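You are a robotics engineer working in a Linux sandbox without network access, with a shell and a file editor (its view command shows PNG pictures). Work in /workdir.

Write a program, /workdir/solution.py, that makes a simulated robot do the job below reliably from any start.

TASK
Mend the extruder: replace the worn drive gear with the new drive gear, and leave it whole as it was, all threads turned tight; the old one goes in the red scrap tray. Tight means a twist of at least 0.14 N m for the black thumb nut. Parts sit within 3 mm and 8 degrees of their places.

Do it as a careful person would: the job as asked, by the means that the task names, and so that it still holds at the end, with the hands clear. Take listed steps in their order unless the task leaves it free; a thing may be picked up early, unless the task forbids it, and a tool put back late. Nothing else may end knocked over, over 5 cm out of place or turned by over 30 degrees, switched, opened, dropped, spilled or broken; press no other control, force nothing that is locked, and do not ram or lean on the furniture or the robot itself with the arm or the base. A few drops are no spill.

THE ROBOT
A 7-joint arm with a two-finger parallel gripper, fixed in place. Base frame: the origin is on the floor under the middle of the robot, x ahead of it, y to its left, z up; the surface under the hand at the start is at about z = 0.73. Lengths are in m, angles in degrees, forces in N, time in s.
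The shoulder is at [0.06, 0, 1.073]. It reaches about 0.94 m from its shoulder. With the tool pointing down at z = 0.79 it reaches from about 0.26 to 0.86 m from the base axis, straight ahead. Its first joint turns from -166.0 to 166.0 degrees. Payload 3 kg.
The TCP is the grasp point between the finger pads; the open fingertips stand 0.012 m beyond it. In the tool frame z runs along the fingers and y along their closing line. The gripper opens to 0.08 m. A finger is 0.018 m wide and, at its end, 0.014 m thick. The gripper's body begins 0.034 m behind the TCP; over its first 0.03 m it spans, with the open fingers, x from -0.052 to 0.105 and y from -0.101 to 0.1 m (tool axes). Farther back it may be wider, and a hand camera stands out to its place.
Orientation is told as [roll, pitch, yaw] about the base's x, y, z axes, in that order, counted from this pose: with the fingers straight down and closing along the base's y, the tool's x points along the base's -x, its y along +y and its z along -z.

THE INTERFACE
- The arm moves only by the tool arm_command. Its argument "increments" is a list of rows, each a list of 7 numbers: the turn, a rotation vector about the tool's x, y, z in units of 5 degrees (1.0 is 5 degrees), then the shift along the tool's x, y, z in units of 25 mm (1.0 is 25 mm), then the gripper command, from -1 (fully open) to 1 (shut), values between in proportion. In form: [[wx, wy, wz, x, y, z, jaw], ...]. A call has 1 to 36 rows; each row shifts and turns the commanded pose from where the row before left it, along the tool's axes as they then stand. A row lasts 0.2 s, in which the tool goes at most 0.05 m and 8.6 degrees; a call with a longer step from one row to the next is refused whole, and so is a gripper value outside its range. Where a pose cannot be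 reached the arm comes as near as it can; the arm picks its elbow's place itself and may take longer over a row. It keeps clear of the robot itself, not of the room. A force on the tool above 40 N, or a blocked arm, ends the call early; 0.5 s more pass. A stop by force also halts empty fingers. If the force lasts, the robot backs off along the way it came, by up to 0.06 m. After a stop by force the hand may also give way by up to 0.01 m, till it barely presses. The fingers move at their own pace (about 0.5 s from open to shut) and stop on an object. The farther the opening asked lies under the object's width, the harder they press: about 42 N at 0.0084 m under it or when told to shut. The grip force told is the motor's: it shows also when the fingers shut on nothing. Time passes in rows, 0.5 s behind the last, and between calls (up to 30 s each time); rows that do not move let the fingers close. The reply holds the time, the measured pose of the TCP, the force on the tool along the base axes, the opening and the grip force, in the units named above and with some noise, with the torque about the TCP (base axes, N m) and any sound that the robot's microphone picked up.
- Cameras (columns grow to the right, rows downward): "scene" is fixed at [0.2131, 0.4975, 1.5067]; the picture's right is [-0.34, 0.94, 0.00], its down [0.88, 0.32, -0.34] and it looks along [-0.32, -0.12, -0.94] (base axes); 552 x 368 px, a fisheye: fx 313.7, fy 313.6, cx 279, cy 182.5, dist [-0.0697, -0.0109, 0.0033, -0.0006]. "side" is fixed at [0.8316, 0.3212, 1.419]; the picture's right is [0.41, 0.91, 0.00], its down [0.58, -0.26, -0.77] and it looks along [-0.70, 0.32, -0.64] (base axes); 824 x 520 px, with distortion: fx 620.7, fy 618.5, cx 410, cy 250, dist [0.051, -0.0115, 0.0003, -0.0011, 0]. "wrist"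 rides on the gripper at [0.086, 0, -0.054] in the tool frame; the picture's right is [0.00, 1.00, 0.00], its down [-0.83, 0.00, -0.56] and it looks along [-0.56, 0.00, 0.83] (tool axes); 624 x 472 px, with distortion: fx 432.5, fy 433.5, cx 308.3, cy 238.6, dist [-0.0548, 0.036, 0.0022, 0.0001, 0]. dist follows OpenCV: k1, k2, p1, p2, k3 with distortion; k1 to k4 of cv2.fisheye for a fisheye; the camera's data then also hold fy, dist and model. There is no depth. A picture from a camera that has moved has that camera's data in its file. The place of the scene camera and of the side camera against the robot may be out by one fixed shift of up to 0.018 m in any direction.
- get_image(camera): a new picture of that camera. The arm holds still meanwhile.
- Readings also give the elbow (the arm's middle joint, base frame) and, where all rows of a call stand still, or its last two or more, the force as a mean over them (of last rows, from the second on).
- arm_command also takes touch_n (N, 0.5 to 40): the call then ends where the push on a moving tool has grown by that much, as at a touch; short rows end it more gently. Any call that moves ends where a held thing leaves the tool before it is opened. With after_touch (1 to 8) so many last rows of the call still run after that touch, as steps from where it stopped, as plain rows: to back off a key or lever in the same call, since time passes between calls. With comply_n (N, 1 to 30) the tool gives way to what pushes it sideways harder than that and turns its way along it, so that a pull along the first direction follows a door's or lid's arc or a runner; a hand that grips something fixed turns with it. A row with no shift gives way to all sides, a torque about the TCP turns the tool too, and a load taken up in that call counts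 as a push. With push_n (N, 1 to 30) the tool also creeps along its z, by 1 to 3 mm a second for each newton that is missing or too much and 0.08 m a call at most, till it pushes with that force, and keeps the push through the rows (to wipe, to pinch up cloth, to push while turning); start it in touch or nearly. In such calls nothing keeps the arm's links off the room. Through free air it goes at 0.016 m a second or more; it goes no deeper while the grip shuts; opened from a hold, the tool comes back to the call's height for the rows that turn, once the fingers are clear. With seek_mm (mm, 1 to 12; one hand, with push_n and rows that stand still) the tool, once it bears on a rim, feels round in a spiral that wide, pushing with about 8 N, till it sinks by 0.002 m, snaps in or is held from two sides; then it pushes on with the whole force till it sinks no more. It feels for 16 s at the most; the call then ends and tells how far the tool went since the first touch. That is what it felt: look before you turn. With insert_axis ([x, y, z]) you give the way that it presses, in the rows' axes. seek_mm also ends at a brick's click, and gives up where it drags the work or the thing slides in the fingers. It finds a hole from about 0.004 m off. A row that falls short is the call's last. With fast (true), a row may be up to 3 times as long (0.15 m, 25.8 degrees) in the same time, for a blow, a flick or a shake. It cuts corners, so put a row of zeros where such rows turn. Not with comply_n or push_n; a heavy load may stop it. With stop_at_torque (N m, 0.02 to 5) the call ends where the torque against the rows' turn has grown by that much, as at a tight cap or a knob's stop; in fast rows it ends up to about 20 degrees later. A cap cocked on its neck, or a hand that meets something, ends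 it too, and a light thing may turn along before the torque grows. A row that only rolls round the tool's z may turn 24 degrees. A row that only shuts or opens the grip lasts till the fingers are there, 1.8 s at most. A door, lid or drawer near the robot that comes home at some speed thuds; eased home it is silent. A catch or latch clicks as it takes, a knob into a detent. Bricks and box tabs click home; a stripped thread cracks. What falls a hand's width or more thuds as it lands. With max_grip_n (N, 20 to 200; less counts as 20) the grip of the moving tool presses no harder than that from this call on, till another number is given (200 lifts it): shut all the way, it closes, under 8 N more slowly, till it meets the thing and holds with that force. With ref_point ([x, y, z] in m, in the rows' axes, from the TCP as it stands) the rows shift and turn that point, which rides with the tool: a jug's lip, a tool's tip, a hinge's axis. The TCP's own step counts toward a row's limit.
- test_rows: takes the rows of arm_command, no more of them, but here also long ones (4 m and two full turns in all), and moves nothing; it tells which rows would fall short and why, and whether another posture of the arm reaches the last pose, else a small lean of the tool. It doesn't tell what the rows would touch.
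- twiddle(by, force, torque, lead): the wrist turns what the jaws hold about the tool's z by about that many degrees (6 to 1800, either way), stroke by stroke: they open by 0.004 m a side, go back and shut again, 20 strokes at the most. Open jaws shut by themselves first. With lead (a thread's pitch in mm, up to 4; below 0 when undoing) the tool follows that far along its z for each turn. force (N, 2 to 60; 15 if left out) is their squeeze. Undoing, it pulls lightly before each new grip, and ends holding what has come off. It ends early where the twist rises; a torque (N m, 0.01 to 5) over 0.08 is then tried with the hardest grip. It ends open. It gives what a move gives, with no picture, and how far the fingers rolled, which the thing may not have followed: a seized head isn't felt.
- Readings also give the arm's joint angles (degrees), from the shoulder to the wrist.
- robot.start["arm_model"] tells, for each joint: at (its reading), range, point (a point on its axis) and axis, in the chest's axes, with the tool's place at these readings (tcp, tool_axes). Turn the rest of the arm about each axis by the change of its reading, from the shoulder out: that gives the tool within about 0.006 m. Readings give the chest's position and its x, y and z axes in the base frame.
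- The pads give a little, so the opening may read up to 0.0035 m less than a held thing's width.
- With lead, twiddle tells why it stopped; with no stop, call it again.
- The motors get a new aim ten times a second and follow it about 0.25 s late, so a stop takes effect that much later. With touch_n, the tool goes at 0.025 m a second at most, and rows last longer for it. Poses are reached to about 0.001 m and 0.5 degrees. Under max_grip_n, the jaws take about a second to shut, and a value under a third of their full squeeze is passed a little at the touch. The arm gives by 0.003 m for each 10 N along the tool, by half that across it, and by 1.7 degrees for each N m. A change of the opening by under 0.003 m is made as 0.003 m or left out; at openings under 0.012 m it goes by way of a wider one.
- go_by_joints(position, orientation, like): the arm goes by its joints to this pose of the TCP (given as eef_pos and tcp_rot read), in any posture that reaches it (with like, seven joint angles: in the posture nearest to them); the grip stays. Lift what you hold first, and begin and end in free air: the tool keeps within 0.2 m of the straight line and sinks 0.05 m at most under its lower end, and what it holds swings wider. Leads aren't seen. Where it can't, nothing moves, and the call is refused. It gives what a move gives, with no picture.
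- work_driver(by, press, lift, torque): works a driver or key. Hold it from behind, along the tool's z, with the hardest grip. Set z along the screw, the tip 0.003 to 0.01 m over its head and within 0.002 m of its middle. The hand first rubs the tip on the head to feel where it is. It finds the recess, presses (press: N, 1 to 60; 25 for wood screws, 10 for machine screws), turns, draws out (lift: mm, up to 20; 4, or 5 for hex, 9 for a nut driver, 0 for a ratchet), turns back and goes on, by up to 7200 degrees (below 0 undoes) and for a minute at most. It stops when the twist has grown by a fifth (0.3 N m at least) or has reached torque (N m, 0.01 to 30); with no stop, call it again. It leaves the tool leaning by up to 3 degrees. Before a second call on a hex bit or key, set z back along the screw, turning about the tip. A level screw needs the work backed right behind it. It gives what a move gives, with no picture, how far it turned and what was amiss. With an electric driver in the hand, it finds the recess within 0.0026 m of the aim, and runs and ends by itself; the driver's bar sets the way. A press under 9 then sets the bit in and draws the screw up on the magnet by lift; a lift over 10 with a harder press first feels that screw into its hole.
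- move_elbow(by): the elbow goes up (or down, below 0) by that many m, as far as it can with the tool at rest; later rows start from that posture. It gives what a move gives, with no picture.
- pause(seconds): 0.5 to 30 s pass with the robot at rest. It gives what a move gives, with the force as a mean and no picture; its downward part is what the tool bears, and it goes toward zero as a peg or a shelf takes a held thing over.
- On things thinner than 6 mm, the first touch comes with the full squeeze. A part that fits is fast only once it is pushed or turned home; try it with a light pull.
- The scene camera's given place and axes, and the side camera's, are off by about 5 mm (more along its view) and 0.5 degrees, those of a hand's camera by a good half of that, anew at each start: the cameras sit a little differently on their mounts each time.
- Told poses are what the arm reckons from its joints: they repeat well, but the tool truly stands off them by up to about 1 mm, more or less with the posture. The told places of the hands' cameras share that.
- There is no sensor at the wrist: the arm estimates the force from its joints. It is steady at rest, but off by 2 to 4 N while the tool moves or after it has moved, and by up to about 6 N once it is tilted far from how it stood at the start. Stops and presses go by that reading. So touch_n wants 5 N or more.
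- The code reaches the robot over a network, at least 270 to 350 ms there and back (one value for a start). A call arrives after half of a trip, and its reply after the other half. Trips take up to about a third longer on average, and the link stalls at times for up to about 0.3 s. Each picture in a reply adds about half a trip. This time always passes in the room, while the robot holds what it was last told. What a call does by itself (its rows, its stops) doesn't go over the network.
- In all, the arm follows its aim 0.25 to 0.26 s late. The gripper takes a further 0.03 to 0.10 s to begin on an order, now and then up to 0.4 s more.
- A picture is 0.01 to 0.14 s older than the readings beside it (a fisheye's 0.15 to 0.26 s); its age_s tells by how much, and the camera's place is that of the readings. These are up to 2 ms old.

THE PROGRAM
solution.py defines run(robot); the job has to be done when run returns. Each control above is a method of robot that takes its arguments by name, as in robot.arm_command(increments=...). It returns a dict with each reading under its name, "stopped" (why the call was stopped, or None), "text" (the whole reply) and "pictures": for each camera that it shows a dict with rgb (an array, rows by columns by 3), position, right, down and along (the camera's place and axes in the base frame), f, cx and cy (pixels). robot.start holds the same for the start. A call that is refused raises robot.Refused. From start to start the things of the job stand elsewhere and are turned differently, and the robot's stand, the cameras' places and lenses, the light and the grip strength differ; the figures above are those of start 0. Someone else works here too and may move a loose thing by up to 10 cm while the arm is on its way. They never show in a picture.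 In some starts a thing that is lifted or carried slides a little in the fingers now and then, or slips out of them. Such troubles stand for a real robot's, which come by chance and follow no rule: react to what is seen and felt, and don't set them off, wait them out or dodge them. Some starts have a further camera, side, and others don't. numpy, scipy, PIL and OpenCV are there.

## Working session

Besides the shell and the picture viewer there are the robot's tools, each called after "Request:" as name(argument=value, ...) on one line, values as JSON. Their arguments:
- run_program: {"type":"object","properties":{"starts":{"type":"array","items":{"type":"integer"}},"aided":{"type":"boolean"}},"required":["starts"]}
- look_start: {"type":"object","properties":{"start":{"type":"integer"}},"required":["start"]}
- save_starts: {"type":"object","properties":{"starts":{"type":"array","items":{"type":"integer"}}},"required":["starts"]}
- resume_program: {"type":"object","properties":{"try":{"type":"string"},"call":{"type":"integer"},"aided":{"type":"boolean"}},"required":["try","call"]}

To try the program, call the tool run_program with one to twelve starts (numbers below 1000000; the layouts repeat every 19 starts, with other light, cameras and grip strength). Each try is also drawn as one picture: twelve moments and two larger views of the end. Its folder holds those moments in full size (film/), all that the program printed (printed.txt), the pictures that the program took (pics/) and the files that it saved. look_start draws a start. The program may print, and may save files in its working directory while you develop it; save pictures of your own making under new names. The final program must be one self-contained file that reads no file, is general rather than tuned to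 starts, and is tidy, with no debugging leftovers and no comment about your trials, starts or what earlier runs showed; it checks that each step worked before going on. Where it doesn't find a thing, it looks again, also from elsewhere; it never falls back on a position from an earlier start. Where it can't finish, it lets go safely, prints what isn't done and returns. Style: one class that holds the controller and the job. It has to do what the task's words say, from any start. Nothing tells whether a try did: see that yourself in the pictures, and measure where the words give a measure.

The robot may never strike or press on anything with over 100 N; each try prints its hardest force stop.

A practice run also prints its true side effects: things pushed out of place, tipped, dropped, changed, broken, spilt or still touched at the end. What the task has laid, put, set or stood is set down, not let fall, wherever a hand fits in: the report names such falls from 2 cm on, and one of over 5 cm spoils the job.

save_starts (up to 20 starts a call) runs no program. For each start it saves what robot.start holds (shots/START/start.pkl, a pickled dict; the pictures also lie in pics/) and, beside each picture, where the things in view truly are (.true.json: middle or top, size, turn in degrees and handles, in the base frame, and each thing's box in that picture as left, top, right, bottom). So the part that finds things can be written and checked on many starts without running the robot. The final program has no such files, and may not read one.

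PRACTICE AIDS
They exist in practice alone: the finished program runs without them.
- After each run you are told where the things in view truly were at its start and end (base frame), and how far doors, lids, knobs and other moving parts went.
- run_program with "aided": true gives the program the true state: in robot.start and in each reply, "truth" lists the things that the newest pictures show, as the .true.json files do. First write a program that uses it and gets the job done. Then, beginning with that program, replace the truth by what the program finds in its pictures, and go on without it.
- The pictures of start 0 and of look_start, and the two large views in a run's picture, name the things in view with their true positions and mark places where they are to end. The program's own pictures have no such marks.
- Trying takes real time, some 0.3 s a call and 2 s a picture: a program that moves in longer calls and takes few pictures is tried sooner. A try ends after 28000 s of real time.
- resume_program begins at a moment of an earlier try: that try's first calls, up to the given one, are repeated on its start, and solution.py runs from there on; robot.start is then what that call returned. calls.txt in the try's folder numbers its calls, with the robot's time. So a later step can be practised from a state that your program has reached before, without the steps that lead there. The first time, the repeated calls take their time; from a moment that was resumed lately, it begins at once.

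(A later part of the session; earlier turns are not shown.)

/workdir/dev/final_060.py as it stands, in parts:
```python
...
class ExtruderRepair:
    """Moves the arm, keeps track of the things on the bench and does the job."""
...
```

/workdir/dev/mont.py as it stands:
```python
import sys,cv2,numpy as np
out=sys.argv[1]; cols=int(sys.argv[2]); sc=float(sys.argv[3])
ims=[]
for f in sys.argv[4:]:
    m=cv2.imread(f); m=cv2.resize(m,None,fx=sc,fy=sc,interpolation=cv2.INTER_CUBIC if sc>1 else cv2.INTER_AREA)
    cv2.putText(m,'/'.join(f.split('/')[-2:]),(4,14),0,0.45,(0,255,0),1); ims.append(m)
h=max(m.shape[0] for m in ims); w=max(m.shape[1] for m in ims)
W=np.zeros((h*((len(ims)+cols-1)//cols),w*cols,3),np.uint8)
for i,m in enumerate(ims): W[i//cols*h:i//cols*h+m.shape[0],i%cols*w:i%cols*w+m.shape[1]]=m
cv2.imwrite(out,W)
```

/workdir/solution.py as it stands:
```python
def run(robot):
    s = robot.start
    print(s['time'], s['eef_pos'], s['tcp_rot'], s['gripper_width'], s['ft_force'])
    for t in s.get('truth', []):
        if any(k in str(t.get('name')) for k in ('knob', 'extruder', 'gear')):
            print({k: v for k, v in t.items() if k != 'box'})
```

Request:
resume_program(try="072_start2039", call=26, aided=true)

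```text
start 2039: the program ran to its end; ended at 43 s after 0 calls; force stops 0; side effects: none; picture: runs/073_start2039/film.png
truly, at the start (base frame, m): new drive gear middle [0.184, 0.721, 0.739], turned 88.0 degrees; extruder cover middle [0.077, 0.737, 0.801], turned 9.0 degrees; black thumb nut middle [0.039, 0.731, 0.813], turned 9.0 degrees; black thumb nut middle [0.116, 0.744, 0.813], turned 9.0 degrees; feed knob middle [0.077, 0.737, 0.817], turned 9.0 degrees; worn drive gear middle [0.077, 0.737, 0.786], turned 9.0 degrees; red scrap tray top [0.086, 0.631, 0.734], turned 53.0 degrees; red scrap tray middle [0.086, 0.631, 0.742], turned 53.0 degrees
truly, at the end (base frame, m): new drive gear middle [0.184, 0.721, 0.739], turned 88.0 degrees; extruder cover middle [0.077, 0.737, 0.801], turned 9.0 degrees; black thumb nut middle [0.039, 0.731, 0.813], turned 9.0 degrees; black thumb nut middle [0.116, 0.744, 0.813], turned 9.0 degrees; feed knob middle [0.077, 0.737, 0.817], turned 9.0 degrees; worn drive gear middle [0.077, 0.737, 0.786], turned 9.0 degrees; red scrap tray top [0.086, 0.631, 0.734], turned 53.0 degrees; red scrap tray middle [0.086, 0.631, 0.742], turned 53.0 degrees; extruder leaflet middle [0.173, 0.945, 0.863], turned 19.0 degrees; blue fuse middle [-0.274, 0.631, 0.749], turned 9.0 degrees; grey relay middle [-0.308, 0.674, 0.753], turned 9.0 degrees; green terminal plug middle [-0.316, 0.728, 0.748], turned 9.0 degrees; fuse holder middle [-0.308, 0.678, 0.738], turned 9.0 degrees; red fuse middle [-0.325, 0.623, 0.749], turned 9.0 degrees
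43.3 [0.0782, 0.7377, 0.8449] [-0.2, 0.1, -170.5] 0.0341 [1.0, 0.3, 2.1]
{'name': 'new drive gear', 'centre': [0.184, 0.721, 0.739], 'size': [0.014, 0.014, 0.019], 'yaw': 88.0, 'tilt': 0, 'foot_top_z': [0.73, 0.749]}
{'name': 'extruder cover', 'centre': [0.077, 0.737, 0.801], 'size': [0.096, 0.026, 0.009], 'yaw': 9.0, 'tilt': 0, 'foot_top_z': [0.797, 0.806]}
{'name': 'feed knob', 'centre': [0.077, 0.737, 0.817], 'size': [0.024, 0.024, 0.017], 'yaw': 9.0, 'tilt': 0, 'foot_top_z': [0.808, 0.825]}
{'name': 'worn drive gear', 'centre': [0.077, 0.737, 0.786], 'size': [0.014, 0.014, 0.019], 'yaw': 9.0, 'tilt': 0, 'foot_top_z': [0.777, 0.796]}
{'name': 'extruder leaflet', 'centre': [0.173, 0.945, 0.863], 'size': [0.42, 0.193, 0.265], 'yaw': 19.0, 'tilt': 0, 'foot_top_z': [0.73, 0.995]}
```

Request:
resume_program(try="072_start2039", call=37, aided=true)

```text
start 2039: the program ran to its end; ended at 63 s after 0 calls; force stops 0; side effects: none; picture: runs/074_start2039/film.png
truly, at the start (base frame, m): new drive gear middle [0.184, 0.721, 0.739], turned 88.0 degrees; extruder cover middle [0.077, 0.737, 0.801], turned 9.0 degrees; black thumb nut middle [0.039, 0.731, 0.813], turned 9.0 degrees; black thumb nut middle [0.116, 0.744, 0.813], turned 9.0 degrees; feed knob middle [0.077, 0.737, 0.817], turned 9.0 degrees; worn drive gear middle [0.077, 0.737, 0.786], turned 9.0 degrees; red scrap tray top [0.086, 0.631, 0.734], turned 53.0 degrees; red scrap tray middle [0.086, 0.631, 0.742], turned 53.0 degrees
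truly, at the end (base frame, m): new drive gear middle [0.184, 0.721, 0.739], turned 88.0 degrees; extruder cover middle [0.077, 0.737, 0.801], turned 9.0 degrees; black thumb nut middle [0.039, 0.731, 0.813], turned 9.0 degrees; black thumb nut middle [0.116, 0.744, 0.813], turned 9.0 degrees; feed knob middle [-0.011, 0.662, 0.739], turned -80.0 degrees; worn drive gear middle [0.077, 0.737, 0.786], turned 9.0 degrees; red scrap tray top [0.086, 0.631, 0.734], turned 53.0 degrees; red scrap tray middle [0.086, 0.631, 0.742], turned 53.0 degrees; blue fuse middle [-0.274, 0.631, 0.749], turned 9.0 degrees; grey relay middle [-0.308, 0.674, 0.753], turned 9.0 degrees; fuse holder middle [-0.308, 0.678, 0.738], turned 9.0 degrees; green terminal plug middle [-0.316, 0.728, 0.748], turned 9.0 degrees; red fuse middle [-0.325, 0.623, 0.749], turned 9.0 degrees; extruder leaflet middle [0.173, 0.945, 0.863], turned 19.0 degrees
62.4 [-0.0113, 0.6613, 0.7935] [0.0, 0.0, 99.9] 0.0329 [0.6, 1.1, 1.0]
{'name': 'new drive gear', 'centre': [0.184, 0.721, 0.739], 'size': [0.014, 0.014, 0.019], 'yaw': 88.0, 'tilt': 0, 'foot_top_z': [0.73, 0.749]}
{'name': 'extruder cover', 'centre': [0.077, 0.737, 0.801], 'size': [0.096, 0.026, 0.009], 'yaw': 9.0, 'tilt': 0, 'foot_top_z': [0.797, 0.806]}
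{'name': 'feed knob', 'centre': [-0.011, 0.662, 0.739], 'size': [0.024, 0.024, 0.017], 'yaw': -80.0, 'tilt': 0, 'foot_top_z': [0.73, 0.747]}
{'name': 'worn drive gear', 'centre': [0.077, 0.737, 0.786], 'size': [0.014, 0.014, 0.019], 'yaw': 9.0, 'tilt': 0, 'foot_top_z': [0.777, 0.796]}
{'name': 'extruder leaflet', 'centre': [0.173, 0.945, 0.863], 'size': [0.42, 0.193, 0.265], 'yaw': 19.0, 'tilt': 0, 'foot_top_z': [0.73, 0.995]}
```

Request:
resume_program(try="072_start2039", call=425, aided=true)

```text
start 2039: the program ran to its end; ended at 789 s after 0 calls; force stops 5, the hardest at 55 N; side effects: ext cover is still touched; picture: runs/075_start2039/film.png
truly, at the start (base frame, m): new drive gear middle [0.184, 0.721, 0.739], turned 88.0 degrees; extruder cover middle [0.077, 0.737, 0.801], turned 9.0 degrees; black thumb nut middle [0.039, 0.731, 0.813], turned 9.0 degrees; black thumb nut middle [0.116, 0.744, 0.813], turned 9.0 degrees; feed knob middle [0.077, 0.737, 0.817], turned 9.0 degrees; worn drive gear middle [0.077, 0.737, 0.786], turned 9.0 degrees; red scrap tray top [0.086, 0.631, 0.734], turned 53.0 degrees; red scrap tray middle [0.086, 0.631, 0.742], turned 53.0 degrees
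truly, at the end (base frame, m): new drive gear middle [0.184, 0.721, 0.739], turned 88.0 degrees; extruder cover middle [0.077, 0.737, 0.802], turned 9.0 degrees; black thumb nut middle [0.213, 0.659, 0.737], turned -151.0 degrees; black thumb nut middle [0.183, 0.593, 0.737], turned 87.0 degrees; feed knob middle [-0.011, 0.662, 0.739], turned -80.0 degrees; worn drive gear middle [0.077, 0.737, 0.786], turned 9.0 degrees; red scrap tray top [0.086, 0.631, 0.734], turned 53.0 degrees; red scrap tray middle [0.086, 0.631, 0.742], turned 53.0 degrees; extruder leaflet middle [0.171, 0.949, 0.863], turned 18.0 degrees; blue fuse middle [-0.274, 0.631, 0.749], turned 9.0 degrees; fuse holder middle [-0.308, 0.678, 0.738], turned 9.0 degrees; red fuse middle [-0.325, 0.623, 0.749], turned 9.0 degrees; battery pack leaflet middle [0.062, 1.192, 0.863], turned -171.0 degrees
788.4 [0.0642, 0.7717, 0.8186] [0.4, -0.4, 5.3] 0.0372 [-1.9, -2.2, 27.4]
{'name': 'new drive gear', 'centre': [0.184, 0.721, 0.739], 'size': [0.014, 0.014, 0.019], 'yaw': 88.0, 'tilt': 0, 'foot_top_z': [0.73, 0.749]}
{'name': 'extruder cover', 'centre': [0.077, 0.737, 0.802], 'size': [0.096, 0.026, 0.009], 'yaw': 9.0, 'tilt': 1, 'foot_top_z': [0.797, 0.806]}
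{'name': 'feed knob', 'centre': [-0.011, 0.662, 0.739], 'size': [0.024, 0.024, 0.017], 'yaw': -80.0, 'tilt': 0, 'foot_top_z': [0.73, 0.747]}
{'name': 'worn drive gear', 'centre': [0.077, 0.737, 0.786], 'size': [0.014, 0.014, 0.019], 'yaw': 9.0, 'tilt': 0, 'foot_top_z': [0.777, 0.796]}
{'name': 'extruder leaflet', 'centre': [0.171, 0.949, 0.863], 'size': [0.42, 0.193, 0.265], 'yaw': 18.0, 'tilt': 0, 'foot_top_z': [0.73, 0.995]}
```

```bash
cd /workdir && sed -n 472,720p dev/final_060.py
```

```text
# ---------------------------------------------------------------- the robot

SHOULDER = np.array([0.06, 0., 1.073])
TIP = np.array([0.0095, 0., 0.012])  # a fingertip's corner in the tool frame
PITCHES = 0, 10, -10, 20, -20, -25, 30, 40, 48
BENCH = 0.73
HOVER = 0.05
KNOB_TOUCH = 0.1075                  # the tool's height over the bench with its tips on the seated knob
CELL, CELLS = 0.005, 221             # the map of the bench round the extruder
SURE = 0.45                          # the least score of a sighting of the extruder
LEAD, THREAD = 0.0008, 0.0048        # a thumb nut's travel in a turn, and in all
STROKE = 240                         # a turn of the wrist between two grips
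TIGHT = 0.17                         # the twist in N m that a thumb nut has to withstand


def tool_axes(yaw, pitch=0., lean=0.):
    """With no pitch the fingers point down; more pitch raises the camera's side."""
    return turn(yaw, pitch, lean) @ DOWN


def azimuth(point):
    return heading(point - SHOULDER)


def roll_near(yaw, point):
    """The same yaw, counted so that it lies nearest the middle of the last joint's range."""
    middle = azimuth(point) + 45
    return middle + wrap(yaw - middle)


def pose(point, yaw, pitch=0., **more):
    point = np.array(point, float)
    return SimpleNamespace(p=point, yaw=roll_near(yaw, point), pitch=pitch, R=tool_axes(yaw, pitch), **more)


def orbit(around, radius, z, pitch=0.):
    """A pose that faces outward at an azimuth and a distance from the shoulder."""
    return pose([*(SHOULDER + radius * turn(around)[:, 0])[:2], z], around, pitch)


def backed_off(place, by=HOVER):
    return pose(place.p - by * place.R[:, 2], place.yaw, place.pitch)


def wrist(place):
    flange = place.p - 0.207 * place.R[:, 2]
    out = np.cross(place.R[:, 2], np.cross(flange - SHOULDER, place.R[:, 2]))
    return flange - 0.088 * out / np.linalg.norm(out)


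def reachable(place):
    return (distance(wrist(place), SHOULDER) < 0.712 and wrist(place)[2] > BENCH + 0.09
            and distance(place.p[:2], 0) > 0.33 and abs(place.yaw - azimuth(place.p) - 45) < 140)


def hand_boxes(opening):
    """The fingers, the gripper and its camera as x, y and z ranges in the tool frame."""
    half = opening / 2
    return [[-0.0105, 0.0105, -half - 0.016, half + 0.016, -0.008, 0.012],
            [-0.0105, 0.0105, -half - 0.027, half + 0.027, -0.034, -0.008],
            [-0.024, 0.024, -0.103, 0.103, -0.045, -0.034], [-0.032, 0.032, -0.103, 0.103, -0.3, -0.045],
            [-0.053, -0.02, -0.035, 0.035, -0.3, -0.044], [0.02, 0.062, -0.016, 0.016, -0.3, -0.076],
            [0.062, 0.077, -0.016, 0.016, -0.3, -0.069], [0.077, 0.113, -0.016, 0.016, -0.3, -0.048]]


def clearance(points, place, boxes):
    """The room between the hand at a pose and the nearest of the points, up to 0.05 m."""
    boxes = np.array(boxes)
    local = (points - place.p) @ place.R
    local = local[(np.abs(local[:, :2]) < 0.165).all(1) & (local[:, 2] < 0.08)]
    gaps = np.maximum(boxes[None, :, 0::2] - local[:, None], local[:, None] - boxes[None, :, 1::2])
    room = distance(np.maximum(gaps, 0), 0) + np.minimum(gaps.max(2), 0)
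    return min(room.min(initial=0.05), distance(points, wrist(place)).min(initial=1) - 0.075)


def tip_depth(pitch):
    return TIP[2] * np.cos(np.radians(pitch)) + TIP[0] * abs(np.sin(np.radians(pitch)))


def grip_pose(thing, yaw, pitch=0., aside=0.):
    """The pose that has a thing between the pads, or a little aside, and the fingertips just off its support."""
    towards = tool_axes(yaw, pitch) @ (TIP * [-np.clip(pitch / 35, -0.7, 0.7), 0, 1])
    rise = max(0.014 if on_edge(thing.R) else 0.004, underside(thing) + 0.0015 + tip_depth(pitch) - waist(thing)[2])
    across = (thing.cloud - thing.waist * UP) @ thing.R.T @ turn(yaw)[:, 1]
    middle = waist(thing) + turn(yaw) @ [aside, (across.min() + across.max()) / 2, 0]
    return pose(middle + towards * rise / towards[2], yaw, pitch, aside=aside, span=np.ptp(across))


def setting_pitch(thing, held_tilt):
    """The pitch that sets a held thing down as nearly upright as can be, and the tilt that it is left with."""
    for rest in sorted({sign * lean for lean in thing.tilts for sign in (1, -1)}, key=abs):
        pitch = np.clip(wrap(rest - held_tilt), min(PITCHES), max(PITCHES))
        if abs(wrap(held_tilt + pitch - rest)) < 20:
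            return pitch, rest
    return 0., held_tilt


class ExtruderRepair:
    """Moves the arm, keeps track of the things on the bench and does the job."""

    def __init__(self, robot):
        self.robot = robot
        self.reading = robot.start
        self.aim = self.p, self.R
        self.opening = 0.08
        self.camera = (np.array(robot.start['pictures']['wrist']['position']) - self.p) @ self.R
        self.fix = np.zeros(6)
        self.frame = SimpleNamespace(shape=FRAME, R=np.eye(3), t=np.zeros(3))
        self.bare = np.zeros((CELLS, CELLS), bool)
        self.bench = ~self.bare
        self.cells = None
        self.knob = make_thing('feed knob', 'knob', 'yellow', 'on', (0, 78))
        self.nuts = [make_thing(name + ' thumb nut', 'nut', 'black', 'on', (x, 76))
                     for name, x in (('first', -STUD_X), ('second', STUD_X))]
        self.cover = make_thing('cover', 'cover', 'white', 'on', (0, 67))
        self.worn = make_thing('worn gear', 'gear', 'dull', 'on', (0, 47))
        self.new = make_thing('new gear', 'gear', 'brass', 'lost', (0, 47))
        self.tray = make_thing('scrap tray', 'tray', 'red', 'lost')
        self.things = [self.tray, self.knob, *self.nuts, self.cover, self.worn, self.new]
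        self.held = None
        self.shunned = []

    # ------------------------------------------------------------ readings and motion

    @property
    def p(self):
        return np.array(self.reading['eef_pos'], float)

    @property
    def R(self):
        return Rotation.from_euler('xyz', self.reading['tcp_rot'], degrees=True).as_matrix() @ DOWN

    @property
    def width(self):
        return self.reading['gripper_width']

    @property
    def slipped(self):
        return self.held is not None and self.width < self.held.grip.least

    @property
    def here(self):
        """The tool's pose, with its yaw counted along the last joint's travel."""
        place = pose(self.p, bearing(self.R), np.degrees(np.arcsin(self.R[2, 0])))
        rough = azimuth(self.p) - self.reading['joint angles'][6]
        place.yaw = rough + wrap(place.yaw - rough)
        return place

    def send(self, steps, **options):
        """Runs steps (a turn in degrees and a shift in m, tool axes); tells whether all were done."""
        p, R = self.aim
        for first in range(0, len(steps), 36):
            part = np.array(steps[first:first + 36], float)
            for step in part:
                p, R = p + R @ step[3:], R @ Rotation.from_rotvec(step[:3], degrees=True).as_matrix()
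            rows = np.c_[part[:, :3] / 5, part[:, 3:] / 0.025, np.full(len(part), 1 - self.opening / 0.04)]
            self.reading = self.robot.arm_command(increments=rows.tolist(), **options)
            if self.reading['stopped'] or distance(self.p, p) > 0.006 or angle_between(R, self.R) > 3:
                self.aim = self.p, self.R
                return False
        self.aim = p, R
        return True

    def move(self, goal, step=0.04, **options):
        """Goes straight to a pose; tells whether it got there."""
        p, R = self.aim
        lean, pitch, yaw = self.reading['tcp_rot']
        start, end = (self.here.yaw + wrap(yaw - self.here.yaw), pitch, lean), (goal.yaw, goal.pitch, 0)
        count = int(max(distance(goal.p, p) / step, distance(start, end) / 7)) + 1
        steps = []
        for angles in np.linspace(start, end, count + 1)[1:]:
            axes = tool_axes(*angles)
            steps.append([*Rotation.from_matrix(R.T @ axes).as_rotvec(degrees=True), *(goal.p - p) @ R / count])
            R = axes
        if not self.send(steps, **options):
            return False
        # The joints stick a little, so the next move starts between what was asked and what is read.
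        self.aim = (goal.p + self.p) / 2, Rotation.from_matrix([R, self.R]).mean().as_matrix()
        return True

    def shift(self, by, step=0.025, **options):
        goal = self.here
        goal.p = self.aim[0] + by
        return self.move(goal, step, **options)

    def rise_to(self, z, step=0.025):
        return self.shift(UP * (z - self.aim[0][2]), step)

    def settle(self, goal):
        for _ in range(3):
            if not self.move(goal, 0.012):
                return False
            if distance(self.p, goal.p) < 0.0005:
                break
        return True

    def touch_down(self, z):
        """Goes down till something bears or the tool is at z, and tells the height reached."""
        for _ in range(3):
            before = self.p[2]
            self.shift(UP * (z - self.aim[0][2]), 0.002, touch_n=6)
            if self.p[2] < z + 0.004 or before - self.p[2] < 0.001:
                break
        return self.p[2]

    def jaws(self, opening, **options):
        self.opening = opening
        self.send([np.zeros(6)], **options)

    def roll(self, angle, **options):
        return self.send([[0, 0, angle / 10, 0, 0, 0]] * 10, **options)

    def travel(self, goal):
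        """Goes up, across at the lowest clear height, and down; tells whether it got there."""
        start, points, boxes = self.here, self.obstacles(), self.boxes()
        for z in np.arange(max(start.p[2], goal.p[2]), max(start.p[2], goal.p[2], BENCH + 0.26) + 0.001, 0.015):
            way = (pose([*(start.p + s * (goal.p - start.p))[:2], z], start.yaw + s * (goal.yaw - start.yaw),
                        start.pitch + s * (goal.pitch - start.pitch)) for s in np.linspace(0, 1, 25))
            if all(clearance(points, place, boxes) > 0.004 for place in way):
                break
        arrived = ((z < start.p[2] + 0.002 or self.rise_to(z))
                   and self.move(pose([*goal.p[:2], z], goal.yaw, goal.pitch))
                   and (z < goal.p[2] + 0.002 or self.move(goal, 0.025)))
        if not arrived and not self.slipped:
            self.shunned.append(goal)
        return arrived

    def usable(self, place):
        """Whether a pose is within reach and unlike those that the hand has failed to get to."""
        return reachable(place) and not any(
            distance(place.p, bad.p) < 0.06 and abs(place.yaw - bad.yaw) < 15 and abs(place.pitch - bad.pitch) < 6
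            for bad in self.shunned[-8:])

    def roomiest(self, places, points, enough, boxes):
        """The first usable pose with enough room for the boxes of the hand there, or else the one with the most."""
        best = None
        for place in filter(self.usable, places):
            place.room = clearance(points, place, boxes(place))
            if place.room >= enough:
                return place
            if best is None or place.room > best.room + 0.0005:
                best = place
        return best

    def go_to_any(self, places):
        """Brings the empty or laden hand to the first of the poses that reach and room allow."""
        place = self.roomiest(places, self.obstacles(), 0.01, lambda _: self.boxes())
        if place and place.room > 0:
            self.travel(place)
```

```bash
cd /workdir && cat > dev/knoblog.py <<'EOF'


class Logged:
    def __init__(self, robot):
        self.r, self.start, self.Refused, self.on, self.n = robot, robot.start, robot.Refused, False, 0

    def __getattr__(self, name):
        def call(**kw):
            out = getattr(self.r, name)(**kw)
            self.n += 1
            if self.on:
                k = [t for t in out.get('truth', []) if t['name'] == 'feed knob']
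                print(self.n, name, {a: b for a, b in kw.items() if a != 'increments'}, out.get('eef_pos'), out.get('tcp_rot'),
                      out.get('gripper_width'), out.get('ft_force'), [(t['centre'], t['yaw'], t['tilt']) for t in k], out.get('stopped'))
            return out
        return call


def run(robot):
    log = Logged(robot)
    job = ExtruderRepair(log)
    plain = job.install

    def install(part):
        log.on = part is job.knob
        plain(part)
        log.on = False
    job.install = install
    job.run()
EOF
cat dev/final_060.py dev/knoblog.py > solution.py; grep -n "get_image" solution.py
```

```text
822:        return make_view(self.robot.get_image(camera='wrist')['pictures']['wrist'], self.fix)
```

Request:
run_program(starts=[2039,2030], aided=true)

```text
start 2039: the program ran to its end; ended at 1034 s after 525 calls; force stops 0; side effects: none; picture: runs/076_start2039/film.png
truly, at the start (base frame, m): new drive gear middle [0.184, 0.721, 0.739], turned 88.0 degrees; extruder cover middle [0.077, 0.737, 0.801], turned 9.0 degrees; black thumb nut middle [0.039, 0.731, 0.813], turned 9.0 degrees; black thumb nut middle [0.116, 0.744, 0.813], turned 9.0 degrees; feed knob middle [0.077, 0.737, 0.817], turned 9.0 degrees; worn drive gear middle [0.077, 0.737, 0.786], turned 9.0 degrees; red scrap tray top [0.086, 0.631, 0.734], turned 53.0 degrees; red scrap tray middle [0.086, 0.631, 0.742], turned 53.0 degrees
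truly, at the end (base frame, m): new drive gear middle [0.077, 0.738, 0.786], turned 168.0 degrees; extruder cover middle [0.078, 0.738, 0.801], turned 9.0 degrees; black thumb nut middle [0.039, 0.731, 0.813], turned -75.0 degrees; black thumb nut middle [0.116, 0.744, 0.813], turned -108.0 degrees; feed knob middle [0.077, 0.737, 0.817], turned 10.0 degrees; worn drive gear middle [0.083, 0.63, 0.743], turned 25.0 degrees; red scrap tray top [0.082, 0.63, 0.734], turned 51.0 degrees; red scrap tray middle [0.082, 0.63, 0.742], turned 51.0 degrees; extruder leaflet middle [0.173, 0.945, 0.863], turned 19.0 degrees; blue fuse middle [-0.274, 0.631, 0.749], turned 9.0 degrees
, 0.7378, 0.8422] [0.1, 0.2, -170.3] 0.0228 [2.2, 1.0, -0.2] [([0.077, 0.737, 0.837], 10.0, 0)] None
501 arm_command {'touch_n': 6} [0.0778, 0.7379, 0.8299] [0.1, 0.2, -170.3] 0.0228 [0.2, 0.8, 1.6] [([0.077, 0.737, 0.825], 10.0, 0)] stopped in row 9: the force on the tool changed by as much as was asked; the commanded pose now lies on the row's line, as far along as the tool got
502 arm_command {'touch_n': 6} [0.0782, 0.738, 0.8229] [0.0, 0.2, -170.3] 0.0228 [0.8, 0.1, 3.8] [([0.077, 0.738, 0.818], 10.0, 0)] None
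503 arm_command {'push_n': 28, 'seek_mm': 4} [0.0784, 0.7379, 0.8216] [-0.3, 0.2, -170.2] 0.0228 [0.0, 1.0, -1.6] [([0.077, 0.737, 0.817], 10.0, 0)] stopped in row 3: it sank and bears again, or is held from two sides; the commanded pose is now the measured one
504 arm_command {} [0.0785, 0.7381, 0.8225] [-0.3, 0.2, -170.2] 0.0338 [0.3, 1.4, -0.6] [([0.077, 0.737, 0.817], 10.0, 0)] None
505 arm_command {} [0.0783, 0.738, 0.8727] [-0.3, 0.2, -170.2] 0.0338 [2.3, 1.1, -0.3] [([0.077, 0.737, 0.817], 10.0, 0)] None
506 arm_command {} [0.0776, 0.7384, 0.873] [-0.1, -0.2, 99.4] 0.0338 [-0.2, 2.3, -0.4] [([0.077, 0.737, 0.817], 10.0, 0)] None
507 arm_command {} [0.0783, 0.7384, 0.8708] [-0.1, -0.2, 99.6] 0.0338 [-0.5, 2.9, 1.2] [([0.077, 0.737, 0.817], 10.0, 0)] None
508 get_image {'camera': 'wrist'} None None None None [([0.077, 0.737, 0.817], 10.0, 0)] None
509 arm_command {} [0.0783, 0.7385, 0.8706] [-0.1, 0.3, 99.6] 0.0 [1.5, 2.3, 0.5] [([0.077, 0.737, 0.817], 10.0, 0)] None
510 arm_command {} [0.0781, 0.738, 0.8705] [0.2, -0.1, -170.7] 0.0 [0.8, 2.7, -0.7] [([0.077, 0.737, 0.817], 10.0, 0)] None
511 arm_command {} [0.0782, 0.7386, 0.8576] [0.2, 0.0, -170.8] 0.0 [1.1, 2.5, -0.4] [([0.077, 0.737, 0.817], 10.0, 0)] None
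512 arm_command {'touch_n': 6} [0.0782, 0.7382, 0.8376] [0.2, 0.0, -170.8] 0.0 [1.5, 0.2, 1.4] [([0.077, 0.737, 0.817], 10.0, 0)] stopped in row 13: the force on the tool changed by as much as was asked; the commanded pose now lies on the row's line, as far along as the tool got
513 arm_command {'touch_n': 6} [0.0782, 0.7382, 0.8376] [0.2, 0.0, -170.8] 0.0 [1.0, 0.4, 0.9] [([0.077, 0.737, 0.817], 10.0, 0)] stopped in row 3: the force on the tool changed by as much as was asked; the commanded pose now lies on the row's line, as far along as the tool got
514 arm_command {} [0.0781, 0.7377, 0.865] [-0.3, 0.0, -170.8] 0.0 [1.3, 2.9, 0.8] [([0.077, 0.737, 0.817], 10.0, 0)] None
The extruder is mended and the worn gear is in the scrap tray.

start 2030: the program ran to its end; ended at 941 s after 508 calls; force stops 0; side effects: none; picture: runs/076_start2030/film.png
truly, at the start (base frame, m): new drive gear middle [0.65, -0.012, 0.739], turned -148.0 degrees; extruder cover middle [0.601, -0.129, 0.801], turned -88.0 degrees; black thumb nut middle [0.6, -0.09, 0.813], turned -88.0 degrees; black thumb nut middle [0.603, -0.168, 0.813], turned -88.0 degrees; feed knob middle [0.601, -0.129, 0.817], turned -88.0 degrees; worn drive gear middle [0.601, -0.129, 0.786], turned -88.0 degrees; red scrap tray top [0.491, -0.123, 0.734], turned -126.0 degrees; red scrap tray middle [0.491, -0.123, 0.742], turned -126.0 degrees; extruder leaflet middle [0.825, -0.182, 0.863], turned -92.0 degrees
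truly, at the end (base frame, m): new drive gear middle [0.602, -0.129, 0.786], turned -158.0 degrees; extruder cover middle [0.602, -0.129, 0.801], turned -88.0 degrees; black thumb nut middle [0.6, -0.09, 0.813], turned 177.0 degrees; black thumb nut middle [0.603, -0.168, 0.813], turned -44.0 degrees; feed knob middle [0.601, -0.129, 0.817], turned -140.0 degrees; worn drive gear middle [0.491, -0.123, 0.743], turned -88.0 degrees; red scrap tray top [0.491, -0.123, 0.734], turned -126.0 degrees; red scrap tray middle [0.491, -0.123, 0.742], turned -126.0 degrees; extruder leaflet middle [0.825, -0.182, 0.863], turned -92.0 degrees
 -0.6] [([0.601, -0.127, 0.838], -140.0, 0)] None
484 arm_command {} [0.6014, -0.1285, 0.8421] [0.2, -0.2, 101.7] 0.0224 [-0.4, -1.8, -0.6] [([0.601, -0.127, 0.838], -140.0, 0)] None
485 arm_command {} [0.6009, -0.1292, 0.8423] [-0.3, 0.1, 102.2] 0.0224 [-0.9, -1.6, -0.1] [([0.601, -0.128, 0.838], -140.0, 0)] None
486 arm_command {'touch_n': 6} [0.6017, -0.1295, 0.822] [0.0, 0.5, 102.2] 0.0224 [-0.9, -0.5, 0.7] [([0.601, -0.128, 0.818], -140.0, 0)] stopped in row 12: the force on the tool changed by as much as was asked; the commanded pose now lies on the row's line, as far along as the tool got
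487 arm_command {'push_n': 28, 'seek_mm': 4} [0.6015, -0.1299, 0.8212] [-0.1, 0.2, 102.2] 0.0224 [-0.7, -0.2, -1.3] [([0.601, -0.129, 0.817], -140.0, 0)] stopped in row 3: it sank and bears again, or is held from two sides; the commanded pose is now the measured one
488 arm_command {} [0.6014, -0.1299, 0.8211] [-0.1, 0.2, 102.2] 0.0336 [-1.0, 0.2, -1.0] [([0.601, -0.129, 0.817], -140.0, 0)] None
489 arm_command {} [0.6013, -0.1297, 0.8708] [-0.1, 0.2, 102.2] 0.0336 [0.3, -0.4, -2.1] [([0.601, -0.129, 0.817], -140.0, 0)] None
490 arm_command {} [0.6015, -0.1287, 0.8707] [0.0, -0.2, 1.7] 0.0336 [-0.3, -0.2, 0.9] [([0.601, -0.129, 0.817], -140.0, 0)] None
491 get_image {'camera': 'wrist'} None None None None [([0.601, -0.129, 0.817], -140.0, 0)] None
492 arm_command {} [0.6014, -0.1288, 0.8706] [0.0, -0.2, 2.0] 0.0 [-0.3, -0.5, 0.9] [([0.601, -0.129, 0.817], -140.0, 0)] None
493 arm_command {} [0.6015, -0.1283, 0.8709] [0.1, 0.2, 92.4] 0.0 [0.1, 0.7, -0.8] [([0.601, -0.129, 0.817], -140.0, 0)] None
494 arm_command {} [0.6013, -0.1284, 0.8574] [0.1, -0.1, 92.1] 0.0 [-0.9, 0.9, -1.2] [([0.601, -0.129, 0.817], -140.0, 0)] None
495 arm_command {'touch_n': 6} [0.6013, -0.1285, 0.8372] [0.1, -0.3, 92.1] 0.0 [-0.2, 0.9, 2.1] [([0.601, -0.129, 0.817], -140.0, 0)] stopped in row 13: the force on the tool changed by as much as was asked; the commanded pose now lies on the row's line, as far along as the tool got
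496 arm_command {'touch_n': 6} [0.6013, -0.1285, 0.8372] [0.1, -0.3, 92.1] 0.0 [-1.0, 1.9, 4.3] [([0.601, -0.129, 0.817], -140.0, 0)] stopped in row 3: the force on the tool changed by as much as was asked; the commanded pose now lies on the row's line, as far along as the tool got
497 arm_command {} [0.6015, -0.1282, 0.8649] [0.1, -0.3, 92.1] 0.0 [-0.6, 1.1, -0.1] [([0.601, -0.129, 0.817], -140.0, 0)] None
The extruder is mended and the worn gear is in the scrap tray.
```

```bash
cd /workdir && cp dev/final_060.py solution.py; cut -c1-170 runs/076_start2030/printed.txt | head -90; echo; cut -c1-170 runs/076_start2039/printed.txt | head -30; python dev/mont.py dev/a.png 10 0.28 runs/076_start2030/pics/*_wrist.png; python dev/mont.py dev/b.png 10 0.28 runs/076_start2039/pics/*_wrist.png
```

```text
419 arm_command {} [0.5444, -0.2292, 0.8702] [0.3, -0.3, 1.7] 0.03 [-1.2, -0.7, 0.9] [([0.545, -0.231, 0.739], -178.0, 0)] None
420 arm_command {} [0.5444, -0.23, 0.8096] [-0.2, 0.2, 1.7] 0.03 [0.2, 0.2, 2.0] [([0.545, -0.231, 0.739], -178.0, 0)] None
421 get_image {'camera': 'wrist'} None None None None [([0.545, -0.231, 0.739], -178.0, 0)] None
422 arm_command {} [0.5445, -0.2312, 0.8097] [0.0, -0.1, -58.1] 0.03 [-1.4, -0.5, 0.2] [([0.545, -0.231, 0.739], -178.0, 0)] None
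423 get_image {'camera': 'wrist'} None None None None [([0.545, -0.231, 0.739], -178.0, 0)] None
424 arm_command {} [0.5445, -0.2312, 0.8099] [0.0, -0.1, -58.1] 0.037 [-1.6, -0.4, 0.1] [([0.545, -0.231, 0.739], -178.0, 0)] None
425 arm_command {} [0.5447, -0.2302, 0.8098] [-0.1, 0.1, 2.2] 0.037 [-1.5, 0.2, -0.1] [([0.545, -0.231, 0.739], -178.0, 0)] None
426 arm_command {} [0.5448, -0.2304, 0.7924] [-0.1, 0.1, 2.0] 0.037 [-1.5, 0.5, 1.5] [([0.545, -0.231, 0.739], -178.0, 0)] None
427 get_image {'camera': 'wrist'} None None None None [([0.545, -0.231, 0.739], -178.0, 0)] None
428 arm_command {} [0.5438, -0.2308, 0.7676] [0.3, 0.0, 2.0] 0.037 [-0.6, -0.8, 1.3] [([0.545, -0.231, 0.739], -178.0, 0)] None
429 arm_command {'touch_n': 8} [0.5442, -0.231, 0.7433] [0.3, 0.0, 2.0] 0.037 [0.3, -0.3, 2.0] [([0.545, -0.231, 0.739], -178.0, 0)] None
430 arm_command {} [0.5443, -0.2311, 0.7437] [0.0, 0.1, 1.9] 0.023 [0.4, -0.2, 1.8] [([0.545, -0.231, 0.739], -178.0, 0)] None
431 arm_command {} [0.5445, -0.2307, 0.7938] [0.1, 0.1, 1.9] 0.023 [-1.3, -0.9, 0.9] [([0.546, -0.231, 0.789], -178.0, 0)] None
432 arm_command {} [0.5444, -0.2299, 0.8431] [0.0, 0.1, 2.0] 0.023 [-0.2, 0.2, -0.3] [([0.545, -0.23, 0.838], -178.0, 0)] None
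433 arm_command {} [0.557, -0.2083, 0.8427] [-0.1, 0.3, 21.3] 0.0 [-1.1, -0.1, -0.3] [([0.577, -0.221, 0.739], 150.0, 0)] stopped in row 3: the held thing left the tool; 
434 arm_command {} [0.5569, -0.2083, 0.8427] [-0.2, 0.3, 21.4] 0.0109 [-0.8, 0.2, 0.0] [([0.577, -0.221, 0.739], 150.0, 0)] None
435 arm_command {} [0.5566, -0.208, 0.8731] [-0.1, 0.3, 21.4] 0.0109 [-0.9, -0.5, -0.9] [([0.577, -0.221, 0.739], 150.0, 0)] None
436 arm_command {} [0.5564, -0.208, 0.9093] [-0.1, 0.3, 21.4] 0.0109 [-0.6, -0.9, -0.5] [([0.577, -0.221, 0.739], 150.0, 0)] None
437 arm_command {} [0.5576, -0.2085, 0.9099] [0.1, 0.0, -22.9] 0.0109 [-0.8, -1.1, -1.3] [([0.577, -0.221, 0.739], 150.0, 0)] None
438 get_image {'camera': 'wrist'} None None None None [([0.577, -0.221, 0.739], 150.0, 0)] None
439 arm_command {} [0.5764, -0.2211, 0.9094] [0.2, 0.2, 2.2] 0.0109 [0.6, -0.8, 0.8] [([0.577, -0.221, 0.739], 150.0, 0)] None
440 arm_command {} [0.5773, -0.221, 0.8091] [0.1, -0.1, 2.0] 0.0109 [0.9, -1.8, 0.2] [([0.577, -0.221, 0.739], 150.0, 0)] None
441 get_image {'camera': 'wrist'} None None None None [([0.577, -0.221, 0.739], 150.0, 0)] None
442 arm_command {} [0.5762, -0.2211, 0.8093] [0.2, -0.1, -58.1] 0.0109 [-1.1, 0.5, -0.3] [([0.577, -0.221, 0.739], 150.0, 0)] None
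443 get_image {'camera': 'wrist'} None None None None [([0.577, -0.221, 0.739], 150.0, 0)] None
444 arm_command {} [0.5767, -0.2206, 0.8096] [-0.1, 0.1, 2.1] 0.0109 [1.2, -1.1, -0.6] [([0.577, -0.221, 0.739], 150.0, 0)] None
445 get_image {'camera': 'wrist'} None None None None [([0.577, -0.221, 0.739], 150.0, 0)] None
446 arm_command {} [0.5748, -0.221, 0.8097] [0.2, -0.1, -58.2] 0.0109 [0.0, 0.0, -0.3] [([0.577, -0.221, 0.739], 150.0, 0)] None
447 get_image {'camera': 'wrist'} None None None None [([0.577, -0.221, 0.739], 150.0, 0)] None
448 arm_command {} [0.5748, -0.221, 0.8097] [0.2, -0.1, -58.1] 0.037 [-0.1, -0.2, -0.3] [([0.577, -0.221, 0.739], 150.0, 0)] None
449 arm_command {} [0.5781, -0.2292, 0.8095] [-0.1, 10.2, -78.6] 0.037 [0.4, -0.1, 0.2] [([0.577, -0.221, 0.739], 150.0, 0)] None
450 arm_command {} [0.5778, -0.229, 0.7931] [-0.1, 10.2, -78.5] 0.037 [-1.1, -0.7, 0.8] [([0.577, -0.221, 0.739], 150.0, 0)] None
451 get_image {'camera': 'wrist'} None None None None [([0.577, -0.221, 0.739], 150.0, 0)] None
452 arm_command {} [0.5762, -0.2246, 0.768] [0.0, 9.7, -79.0] 0.037 [-0.8, -0.2, 2.0] [([0.577, -0.221, 0.739], 150.0, 0)] None
453 arm_command {} [0.5774, -0.2246, 0.7688] [0.0, 9.8, -79.0] 0.037 [-0.5, 0.3, 1.3] [([0.577, -0.221, 0.739], 150.0, 0)] None
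454 arm_command {} [0.5771, -0.2245, 0.7689] [0.0, 9.8, -78.5] 0.037 [-0.3, 0.3, 1.9] [([0.577, -0.221, 0.739], 150.0, 0)] None
455 arm_command {'touch_n': 8} [0.5762, -0.22, 0.7438] [0.0, 9.8, -78.5] 0.037 [-0.1, -0.5, 1.8] [([0.577, -0.221, 0.739], 150.0, 0)] None
456 arm_command {} [0.5762, -0.22, 0.744] [0.2, 10.2, -78.4] 0.023 [0.2, -0.8, 1.3] [([0.577, -0.221, 0.739], 150.0, 0)] None
457 arm_command {} [0.5776, -0.2288, 0.7935] [-0.2, 10.4, -78.5] 0.023 [0.3, 1.2, 0.3] [([0.578, -0.23, 0.788], 150.0, 0)] None
458 arm_command {} [0.5778, -0.2288, 0.8388] [-0.2, 10.4, -78.5] 0.023 [-0.8, 1.5, -0.1] [([0.578, -0.23, 0.833], 149.0, 0)] None
459 arm_command {} [0.5363, -0.0108, 0.8392] [0.1, 9.8, -28.3] 0.023 [0.5, 0.2, 0.3] [([0.537, -0.011, 0.834], -160.0, 0)] None
460 arm_command {} [0.5366, -0.0111, 0.794] [0.1, 10.0, -28.0] 0.023 [-0.2, 0.6, 1.3] [([0.538, -0.012, 0.789], -160.0, 0)] None
461 get_image {'camera': 'wrist'} None None None None [([0.538, -0.011, 0.788], -160.0, 0)] None
462 arm_command {'touch_n': 10} [0.5367, -0.0106, 0.7558] [0.0, 10.0, -28.0] 0.023 [-1.1, 1.0, 0.7] [([0.538, -0.011, 0.75], -160.0, 0)] None
463 arm_command {'touch_n': 6} [0.5377, -0.0102, 0.7437] [0.0, 10.1, -27.9] 0.023 [-0.2, 0.1, 0.4] [([0.539, -0.011, 0.739], -160.0, 0)] stopped in row 8: the force on th
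464 arm_command {} [0.5377, -0.0103, 0.7437] [0.0, 10.1, -27.9] 0.0339 [-0.1, 0.2, 0.1] [([0.539, -0.011, 0.739], -160.0, 0)] None
465 arm_command {} [0.545, -0.0142, 0.7926] [0.1, 10.0, -27.9] 0.0339 [0.5, 0.2, 0.2] [([0.539, -0.011, 0.739], -160.0, 0)] None
466 get_image {'camera': 'wrist'} None None None None [([0.539, -0.011, 0.739], -160.0, 0)] None
467 arm_command {} [0.5447, -0.0142, 0.8093] [0.0, 10.0, -27.9] 0.0339 [0.3, 0.6, 0.7] [([0.539, -0.011, 0.739], -160.0, 0)] None
468 arm_command {} [0.5373, -0.0108, 0.8101] [0.0, 0.1, 1.9] 0.0339 [0.6, -0.7, -0.6] [([0.539, -0.011, 0.739], -160.0, 0)] None
469 get_image {'camera': 'wrist'} None None None None [([0.539, -0.011, 0.739], -160.0, 0)] None
470 arm_command {} [0.5368, -0.0109, 0.8101] [0.2, 0.0, -58.1] 0.0339 [-1.2, -0.2, -1.0] [([0.539, -0.011, 0.739], -160.0, 0)] None
471 get_image {'camera': 'wrist'} None None None None [([0.539, -0.011, 0.739], -160.0, 0)] None
472 arm_command {} [0.5369, -0.0109, 0.8102] [0.3, 0.0, -57.9] 0.037 [-1.1, -0.2, -0.9] [([0.539, -0.011, 0.739], -160.0, 0)] None
473 arm_command {} [0.5376, -0.0106, 0.81] [0.2, 0.1, 81.9] 0.037 [-0.5, -0.7, -2.0] [([0.539, -0.011, 0.739], -160.0, 0)] None
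474 arm_command {} [0.5382, -0.0108, 0.7932] [-0.1, -0.2, 82.0] 0.037 [-2.0, -0.8, -1.6] [([0.539, -0.011, 0.739], -160.0, 0)] None
475 get_image {'camera': 'wrist'} None None None None [([0.539, -0.011, 0.739], -160.0, 0)] None
476 arm_command {} [0.5383, -0.0124, 0.7667] [-0.1, -0.2, 82.0] 0.037 [-0.9, -0.9, -0.1] [([0.539, -0.011, 0.739], -160.0, 0)] None
477 arm_command {} [0.5382, -0.0121, 0.7668] [-0.1, 0.3, 82.0] 0.037 [-1.0, -0.7, -0.6] [([0.539, -0.011, 0.739], -160.0, 0)] None
478 arm_command {'touch_n': 8} [0.5381, -0.0124, 0.743] [-0.1, 0.3, 81.9] 0.037 [-0.3, -1.4, 0.9] [([0.539, -0.011, 0.739], -160.0, 0)] None
479 arm_command {} [0.538, -0.0123, 0.7431] [-0.2, -0.2, 81.9] 0.0224 [0.1, -1.4, -0.4] [([0.538, -0.011, 0.739], -160.0, 0)] None
480 arm_command {} [0.5375, -0.0105, 0.7936] [0.0, -0.2, 81.9] 0.0224 [-1.0, -1.5, -0.8] [([0.538, -0.009, 0.789], -160.0, 0)] None
481 arm_command {} [0.5376, -0.011, 0.8417] [0.2, -0.3, 81.9] 0.0224 [-0.1, -1.3, -1.2] [([0.538, -0.01, 0.837], -160.0, 0)] None
482 arm_command {} [0.6015, -0.1299, 0.8422] [-0.3, 0.0, 101.9] 0.0224 [-1.0, -1.0, -0.6] [([0.601, -0.129, 0.838], -140.0, 0)] None
483 arm_command {} [0.6013, -0.1284, 0.842] [0.2, -0.2, 101.8] 0.0224 [-0.4, -1.8, -0.6] [([0.601, -0.127, 0.838], -140.0, 0)] None
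484 arm_command {} [0.6014, -0.1285, 0.8421] [0.2, -0.2, 101.7] 0.0224 [-0.4, -1.8, -0.6] [([0.601, -0.127, 0.838], -140.0, 0)] None
485 arm_command {} [0.6009, -0.1292, 0.8423] [-0.3, 0.1, 102.2] 0.0224 [-0.9, -1.6, -0.1] [([0.601, -0.128, 0.838], -140.0, 0)] None
486 arm_command {'touch_n': 6} [0.6017, -0.1295, 0.822] [0.0, 0.5, 102.2] 0.0224 [-0.9, -0.5, 0.7] [([0.601, -0.128, 0.818], -140.0, 0)] stopped in row 12: the force on t
487 arm_command {'push_n': 28, 'seek_mm': 4} [0.6015, -0.1299, 0.8212] [-0.1, 0.2, 102.2] 0.0224 [-0.7, -0.2, -1.3] [([0.601, -0.129, 0.817], -140.0, 0)] stopped in row 3
488 arm_command {} [0.6014, -0.1299, 0.8211] [-0.1, 0.2, 102.2] 0.0336 [-1.0, 0.2, -1.0] [([0.601, -0.129, 0.817], -140.0, 0)] None
489 arm_command {} [0.6013, -0.1297, 0.8708] [-0.1, 0.2, 102.2] 0.0336 [0.3, -0.4, -2.1] [([0.601, -0.129, 0.817], -140.0, 0)] None
490 arm_command {} [0.6015, -0.1287, 0.8707] [0.0, -0.2, 1.7] 0.0336 [-0.3, -0.2, 0.9] [([0.601, -0.129, 0.817], -140.0, 0)] None
491 get_image {'camera': 'wrist'} None None None None [([0.601, -0.129, 0.817], -140.0, 0)] None
492 arm_command {} [0.6014, -0.1288, 0.8706] [0.0, -0.2, 2.0] 0.0 [-0.3, -0.5, 0.9] [([0.601, -0.129, 0.817], -140.0, 0)] None
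493 arm_command {} [0.6015, -0.1283, 0.8709] [0.1, 0.2, 92.4] 0.0 [0.1, 0.7, -0.8] [([0.601, -0.129, 0.817], -140.0, 0)] None
494 arm_command {} [0.6013, -0.1284, 0.8574] [0.1, -0.1, 92.1] 0.0 [-0.9, 0.9, -1.2] [([0.601, -0.129, 0.817], -140.0, 0)] None
495 arm_command {'touch_n': 6} [0.6013, -0.1285, 0.8372] [0.1, -0.3, 92.1] 0.0 [-0.2, 0.9, 2.1] [([0.601, -0.129, 0.817], -140.0, 0)] stopped in row 13: the force on the 
496 arm_command {'touch_n': 6} [0.6013, -0.1285, 0.8372] [0.1, -0.3, 92.1] 0.0 [-1.0, 1.9, 4.3] [([0.601, -0.129, 0.817], -140.0, 0)] stopped in row 3: the force on the t
497 arm_command {} [0.6015, -0.1282, 0.8649] [0.1, -0.3, 92.1] 0.0 [-0.6, 1.1, -0.1] [([0.601, -0.129, 0.817], -140.0, 0)] None
The extruder is mended and the worn gear is in the scrap tray.

485 arm_command {} [-0.0113, 0.6635, 0.8715] [0.0, -0.1, 99.4] 0.0298 [-0.5, 1.9, -1.3] [([-0.011, 0.663, 0.739], -81.0, 0)] None
486 arm_command {} [-0.0106, 0.6639, 0.811] [0.1, 0.0, 99.3] 0.0298 [-1.4, 2.9, 0.5] [([-0.011, 0.663, 0.739], -81.0, 0)] None
487 get_image {'camera': 'wrist'} None None None None [([-0.011, 0.663, 0.739], -81.0, 0)] None
488 arm_command {} [-0.0109, 0.663, 0.81] [-0.1, 0.0, 39.4] 0.0298 [1.3, 0.6, -0.1] [([-0.011, 0.663, 0.739], -81.0, 0)] None
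489 get_image {'camera': 'wrist'} None None None None [([-0.011, 0.663, 0.739], -81.0, 0)] None
490 arm_command {} [-0.011, 0.6629, 0.8099] [-0.1, 0.0, 39.6] 0.0367 [1.3, 0.6, 0.5] [([-0.011, 0.663, 0.739], -81.0, 0)] None
491 arm_command {} [-0.0111, 0.6631, 0.8095] [0.0, 0.0, 99.5] 0.0367 [1.3, 1.2, -0.3] [([-0.011, 0.663, 0.739], -81.0, 0)] None
492 arm_command {} [-0.011, 0.6638, 0.7929] [0.0, 0.0, 99.4] 0.0367 [0.4, 3.2, -0.3] [([-0.011, 0.663, 0.739], -81.0, 0)] None
493 get_image {'camera': 'wrist'} None None None None [([-0.011, 0.663, 0.739], -81.0, 0)] None
494 arm_command {} [-0.0107, 0.6628, 0.7677] [0.0, 0.0, 99.5] 0.0367 [0.3, 1.9, -1.0] [([-0.011, 0.663, 0.739], -81.0, 0)] None
495 arm_command {'touch_n': 8} [-0.0112, 0.6626, 0.7435] [0.0, 0.0, 99.4] 0.0367 [0.9, 1.7, 0.7] [([-0.011, 0.663, 0.739], -81.0, 0)] None
496 arm_command {} [-0.0109, 0.6626, 0.7436] [0.0, 0.0, 99.5] 0.0228 [0.8, 1.6, -1.2] [([-0.011, 0.663, 0.739], -81.0, 0)] None
497 arm_command {} [-0.0107, 0.6638, 0.7942] [0.0, 0.0, 99.4] 0.0228 [0.6, 2.8, 0.0] [([-0.011, 0.665, 0.789], -81.0, 0)] None
498 arm_command {} [-0.0107, 0.6638, 0.8419] [0.0, 0.0, 99.4] 0.0228 [2.0, 2.7, -2.2] [([-0.011, 0.665, 0.837], -81.0, 0)] None
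499 arm_command {} [0.0784, 0.7378, 0.8431] [0.1, 0.1, -170.7] 0.0228 [-0.2, 2.2, 1.1] [([0.077, 0.738, 0.838], 9.0, 0)] None
500 arm_command {} [0.078, 0.7378, 0.8422] [0.1, 0.2, -170.3] 0.0228 [2.2, 1.0, -0.2] [([0.077, 0.737, 0.837], 10.0, 0)] None
501 arm_command {'touch_n': 6} [0.0778, 0.7379, 0.8299] [0.1, 0.2, -170.3] 0.0228 [0.2, 0.8, 1.6] [([0.077, 0.737, 0.825], 10.0, 0)] stopped in row 9: the force on the to
502 arm_command {'touch_n': 6} [0.0782, 0.738, 0.8229] [0.0, 0.2, -170.3] 0.0228 [0.8, 0.1, 3.8] [([0.077, 0.738, 0.818], 10.0, 0)] None
503 arm_command {'push_n': 28, 'seek_mm': 4} [0.0784, 0.7379, 0.8216] [-0.3, 0.2, -170.2] 0.0228 [0.0, 1.0, -1.6] [([0.077, 0.737, 0.817], 10.0, 0)] stopped in row 3: it 
504 arm_command {} [0.0785, 0.7381, 0.8225] [-0.3, 0.2, -170.2] 0.0338 [0.3, 1.4, -0.6] [([0.077, 0.737, 0.817], 10.0, 0)] None
505 arm_command {} [0.0783, 0.738, 0.8727] [-0.3, 0.2, -170.2] 0.0338 [2.3, 1.1, -0.3] [([0.077, 0.737, 0.817], 10.0, 0)] None
506 arm_command {} [0.0776, 0.7384, 0.873] [-0.1, -0.2, 99.4] 0.0338 [-0.2, 2.3, -0.4] [([0.077, 0.737, 0.817], 10.0, 0)] None
507 arm_command {} [0.0783, 0.7384, 0.8708] [-0.1, -0.2, 99.6] 0.0338 [-0.5, 2.9, 1.2] [([0.077, 0.737, 0.817], 10.0, 0)] None
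508 get_image {'camera': 'wrist'} None None None None [([0.077, 0.737, 0.817], 10.0, 0)] None
509 arm_command {} [0.0783, 0.7385, 0.8706] [-0.1, 0.3, 99.6] 0.0 [1.5, 2.3, 0.5] [([0.077, 0.737, 0.817], 10.0, 0)] None
510 arm_command {} [0.0781, 0.738, 0.8705] [0.2, -0.1, -170.7] 0.0 [0.8, 2.7, -0.7] [([0.077, 0.737, 0.817], 10.0, 0)] None
511 arm_command {} [0.0782, 0.7386, 0.8576] [0.2, 0.0, -170.8] 0.0 [1.1, 2.5, -0.4] [([0.077, 0.737, 0.817], 10.0, 0)] None
512 arm_command {'touch_n': 6} [0.0782, 0.7382, 0.8376] [0.2, 0.0, -170.8] 0.0 [1.5, 0.2, 1.4] [([0.077, 0.737, 0.817], 10.0, 0)] stopped in row 13: the force on the tool
513 arm_command {'touch_n': 6} [0.0782, 0.7382, 0.8376] [0.2, 0.0, -170.8] 0.0 [1.0, 0.4, 0.9] [([0.077, 0.737, 0.817], 10.0, 0)] stopped in row 3: the force on the tool 
514 arm_command {} [0.0781, 0.7377, 0.865] [-0.3, 0.0, -170.8] 0.0 [1.3, 2.9, 0.8] [([0.077, 0.737, 0.817], 10.0, 0)] None
```

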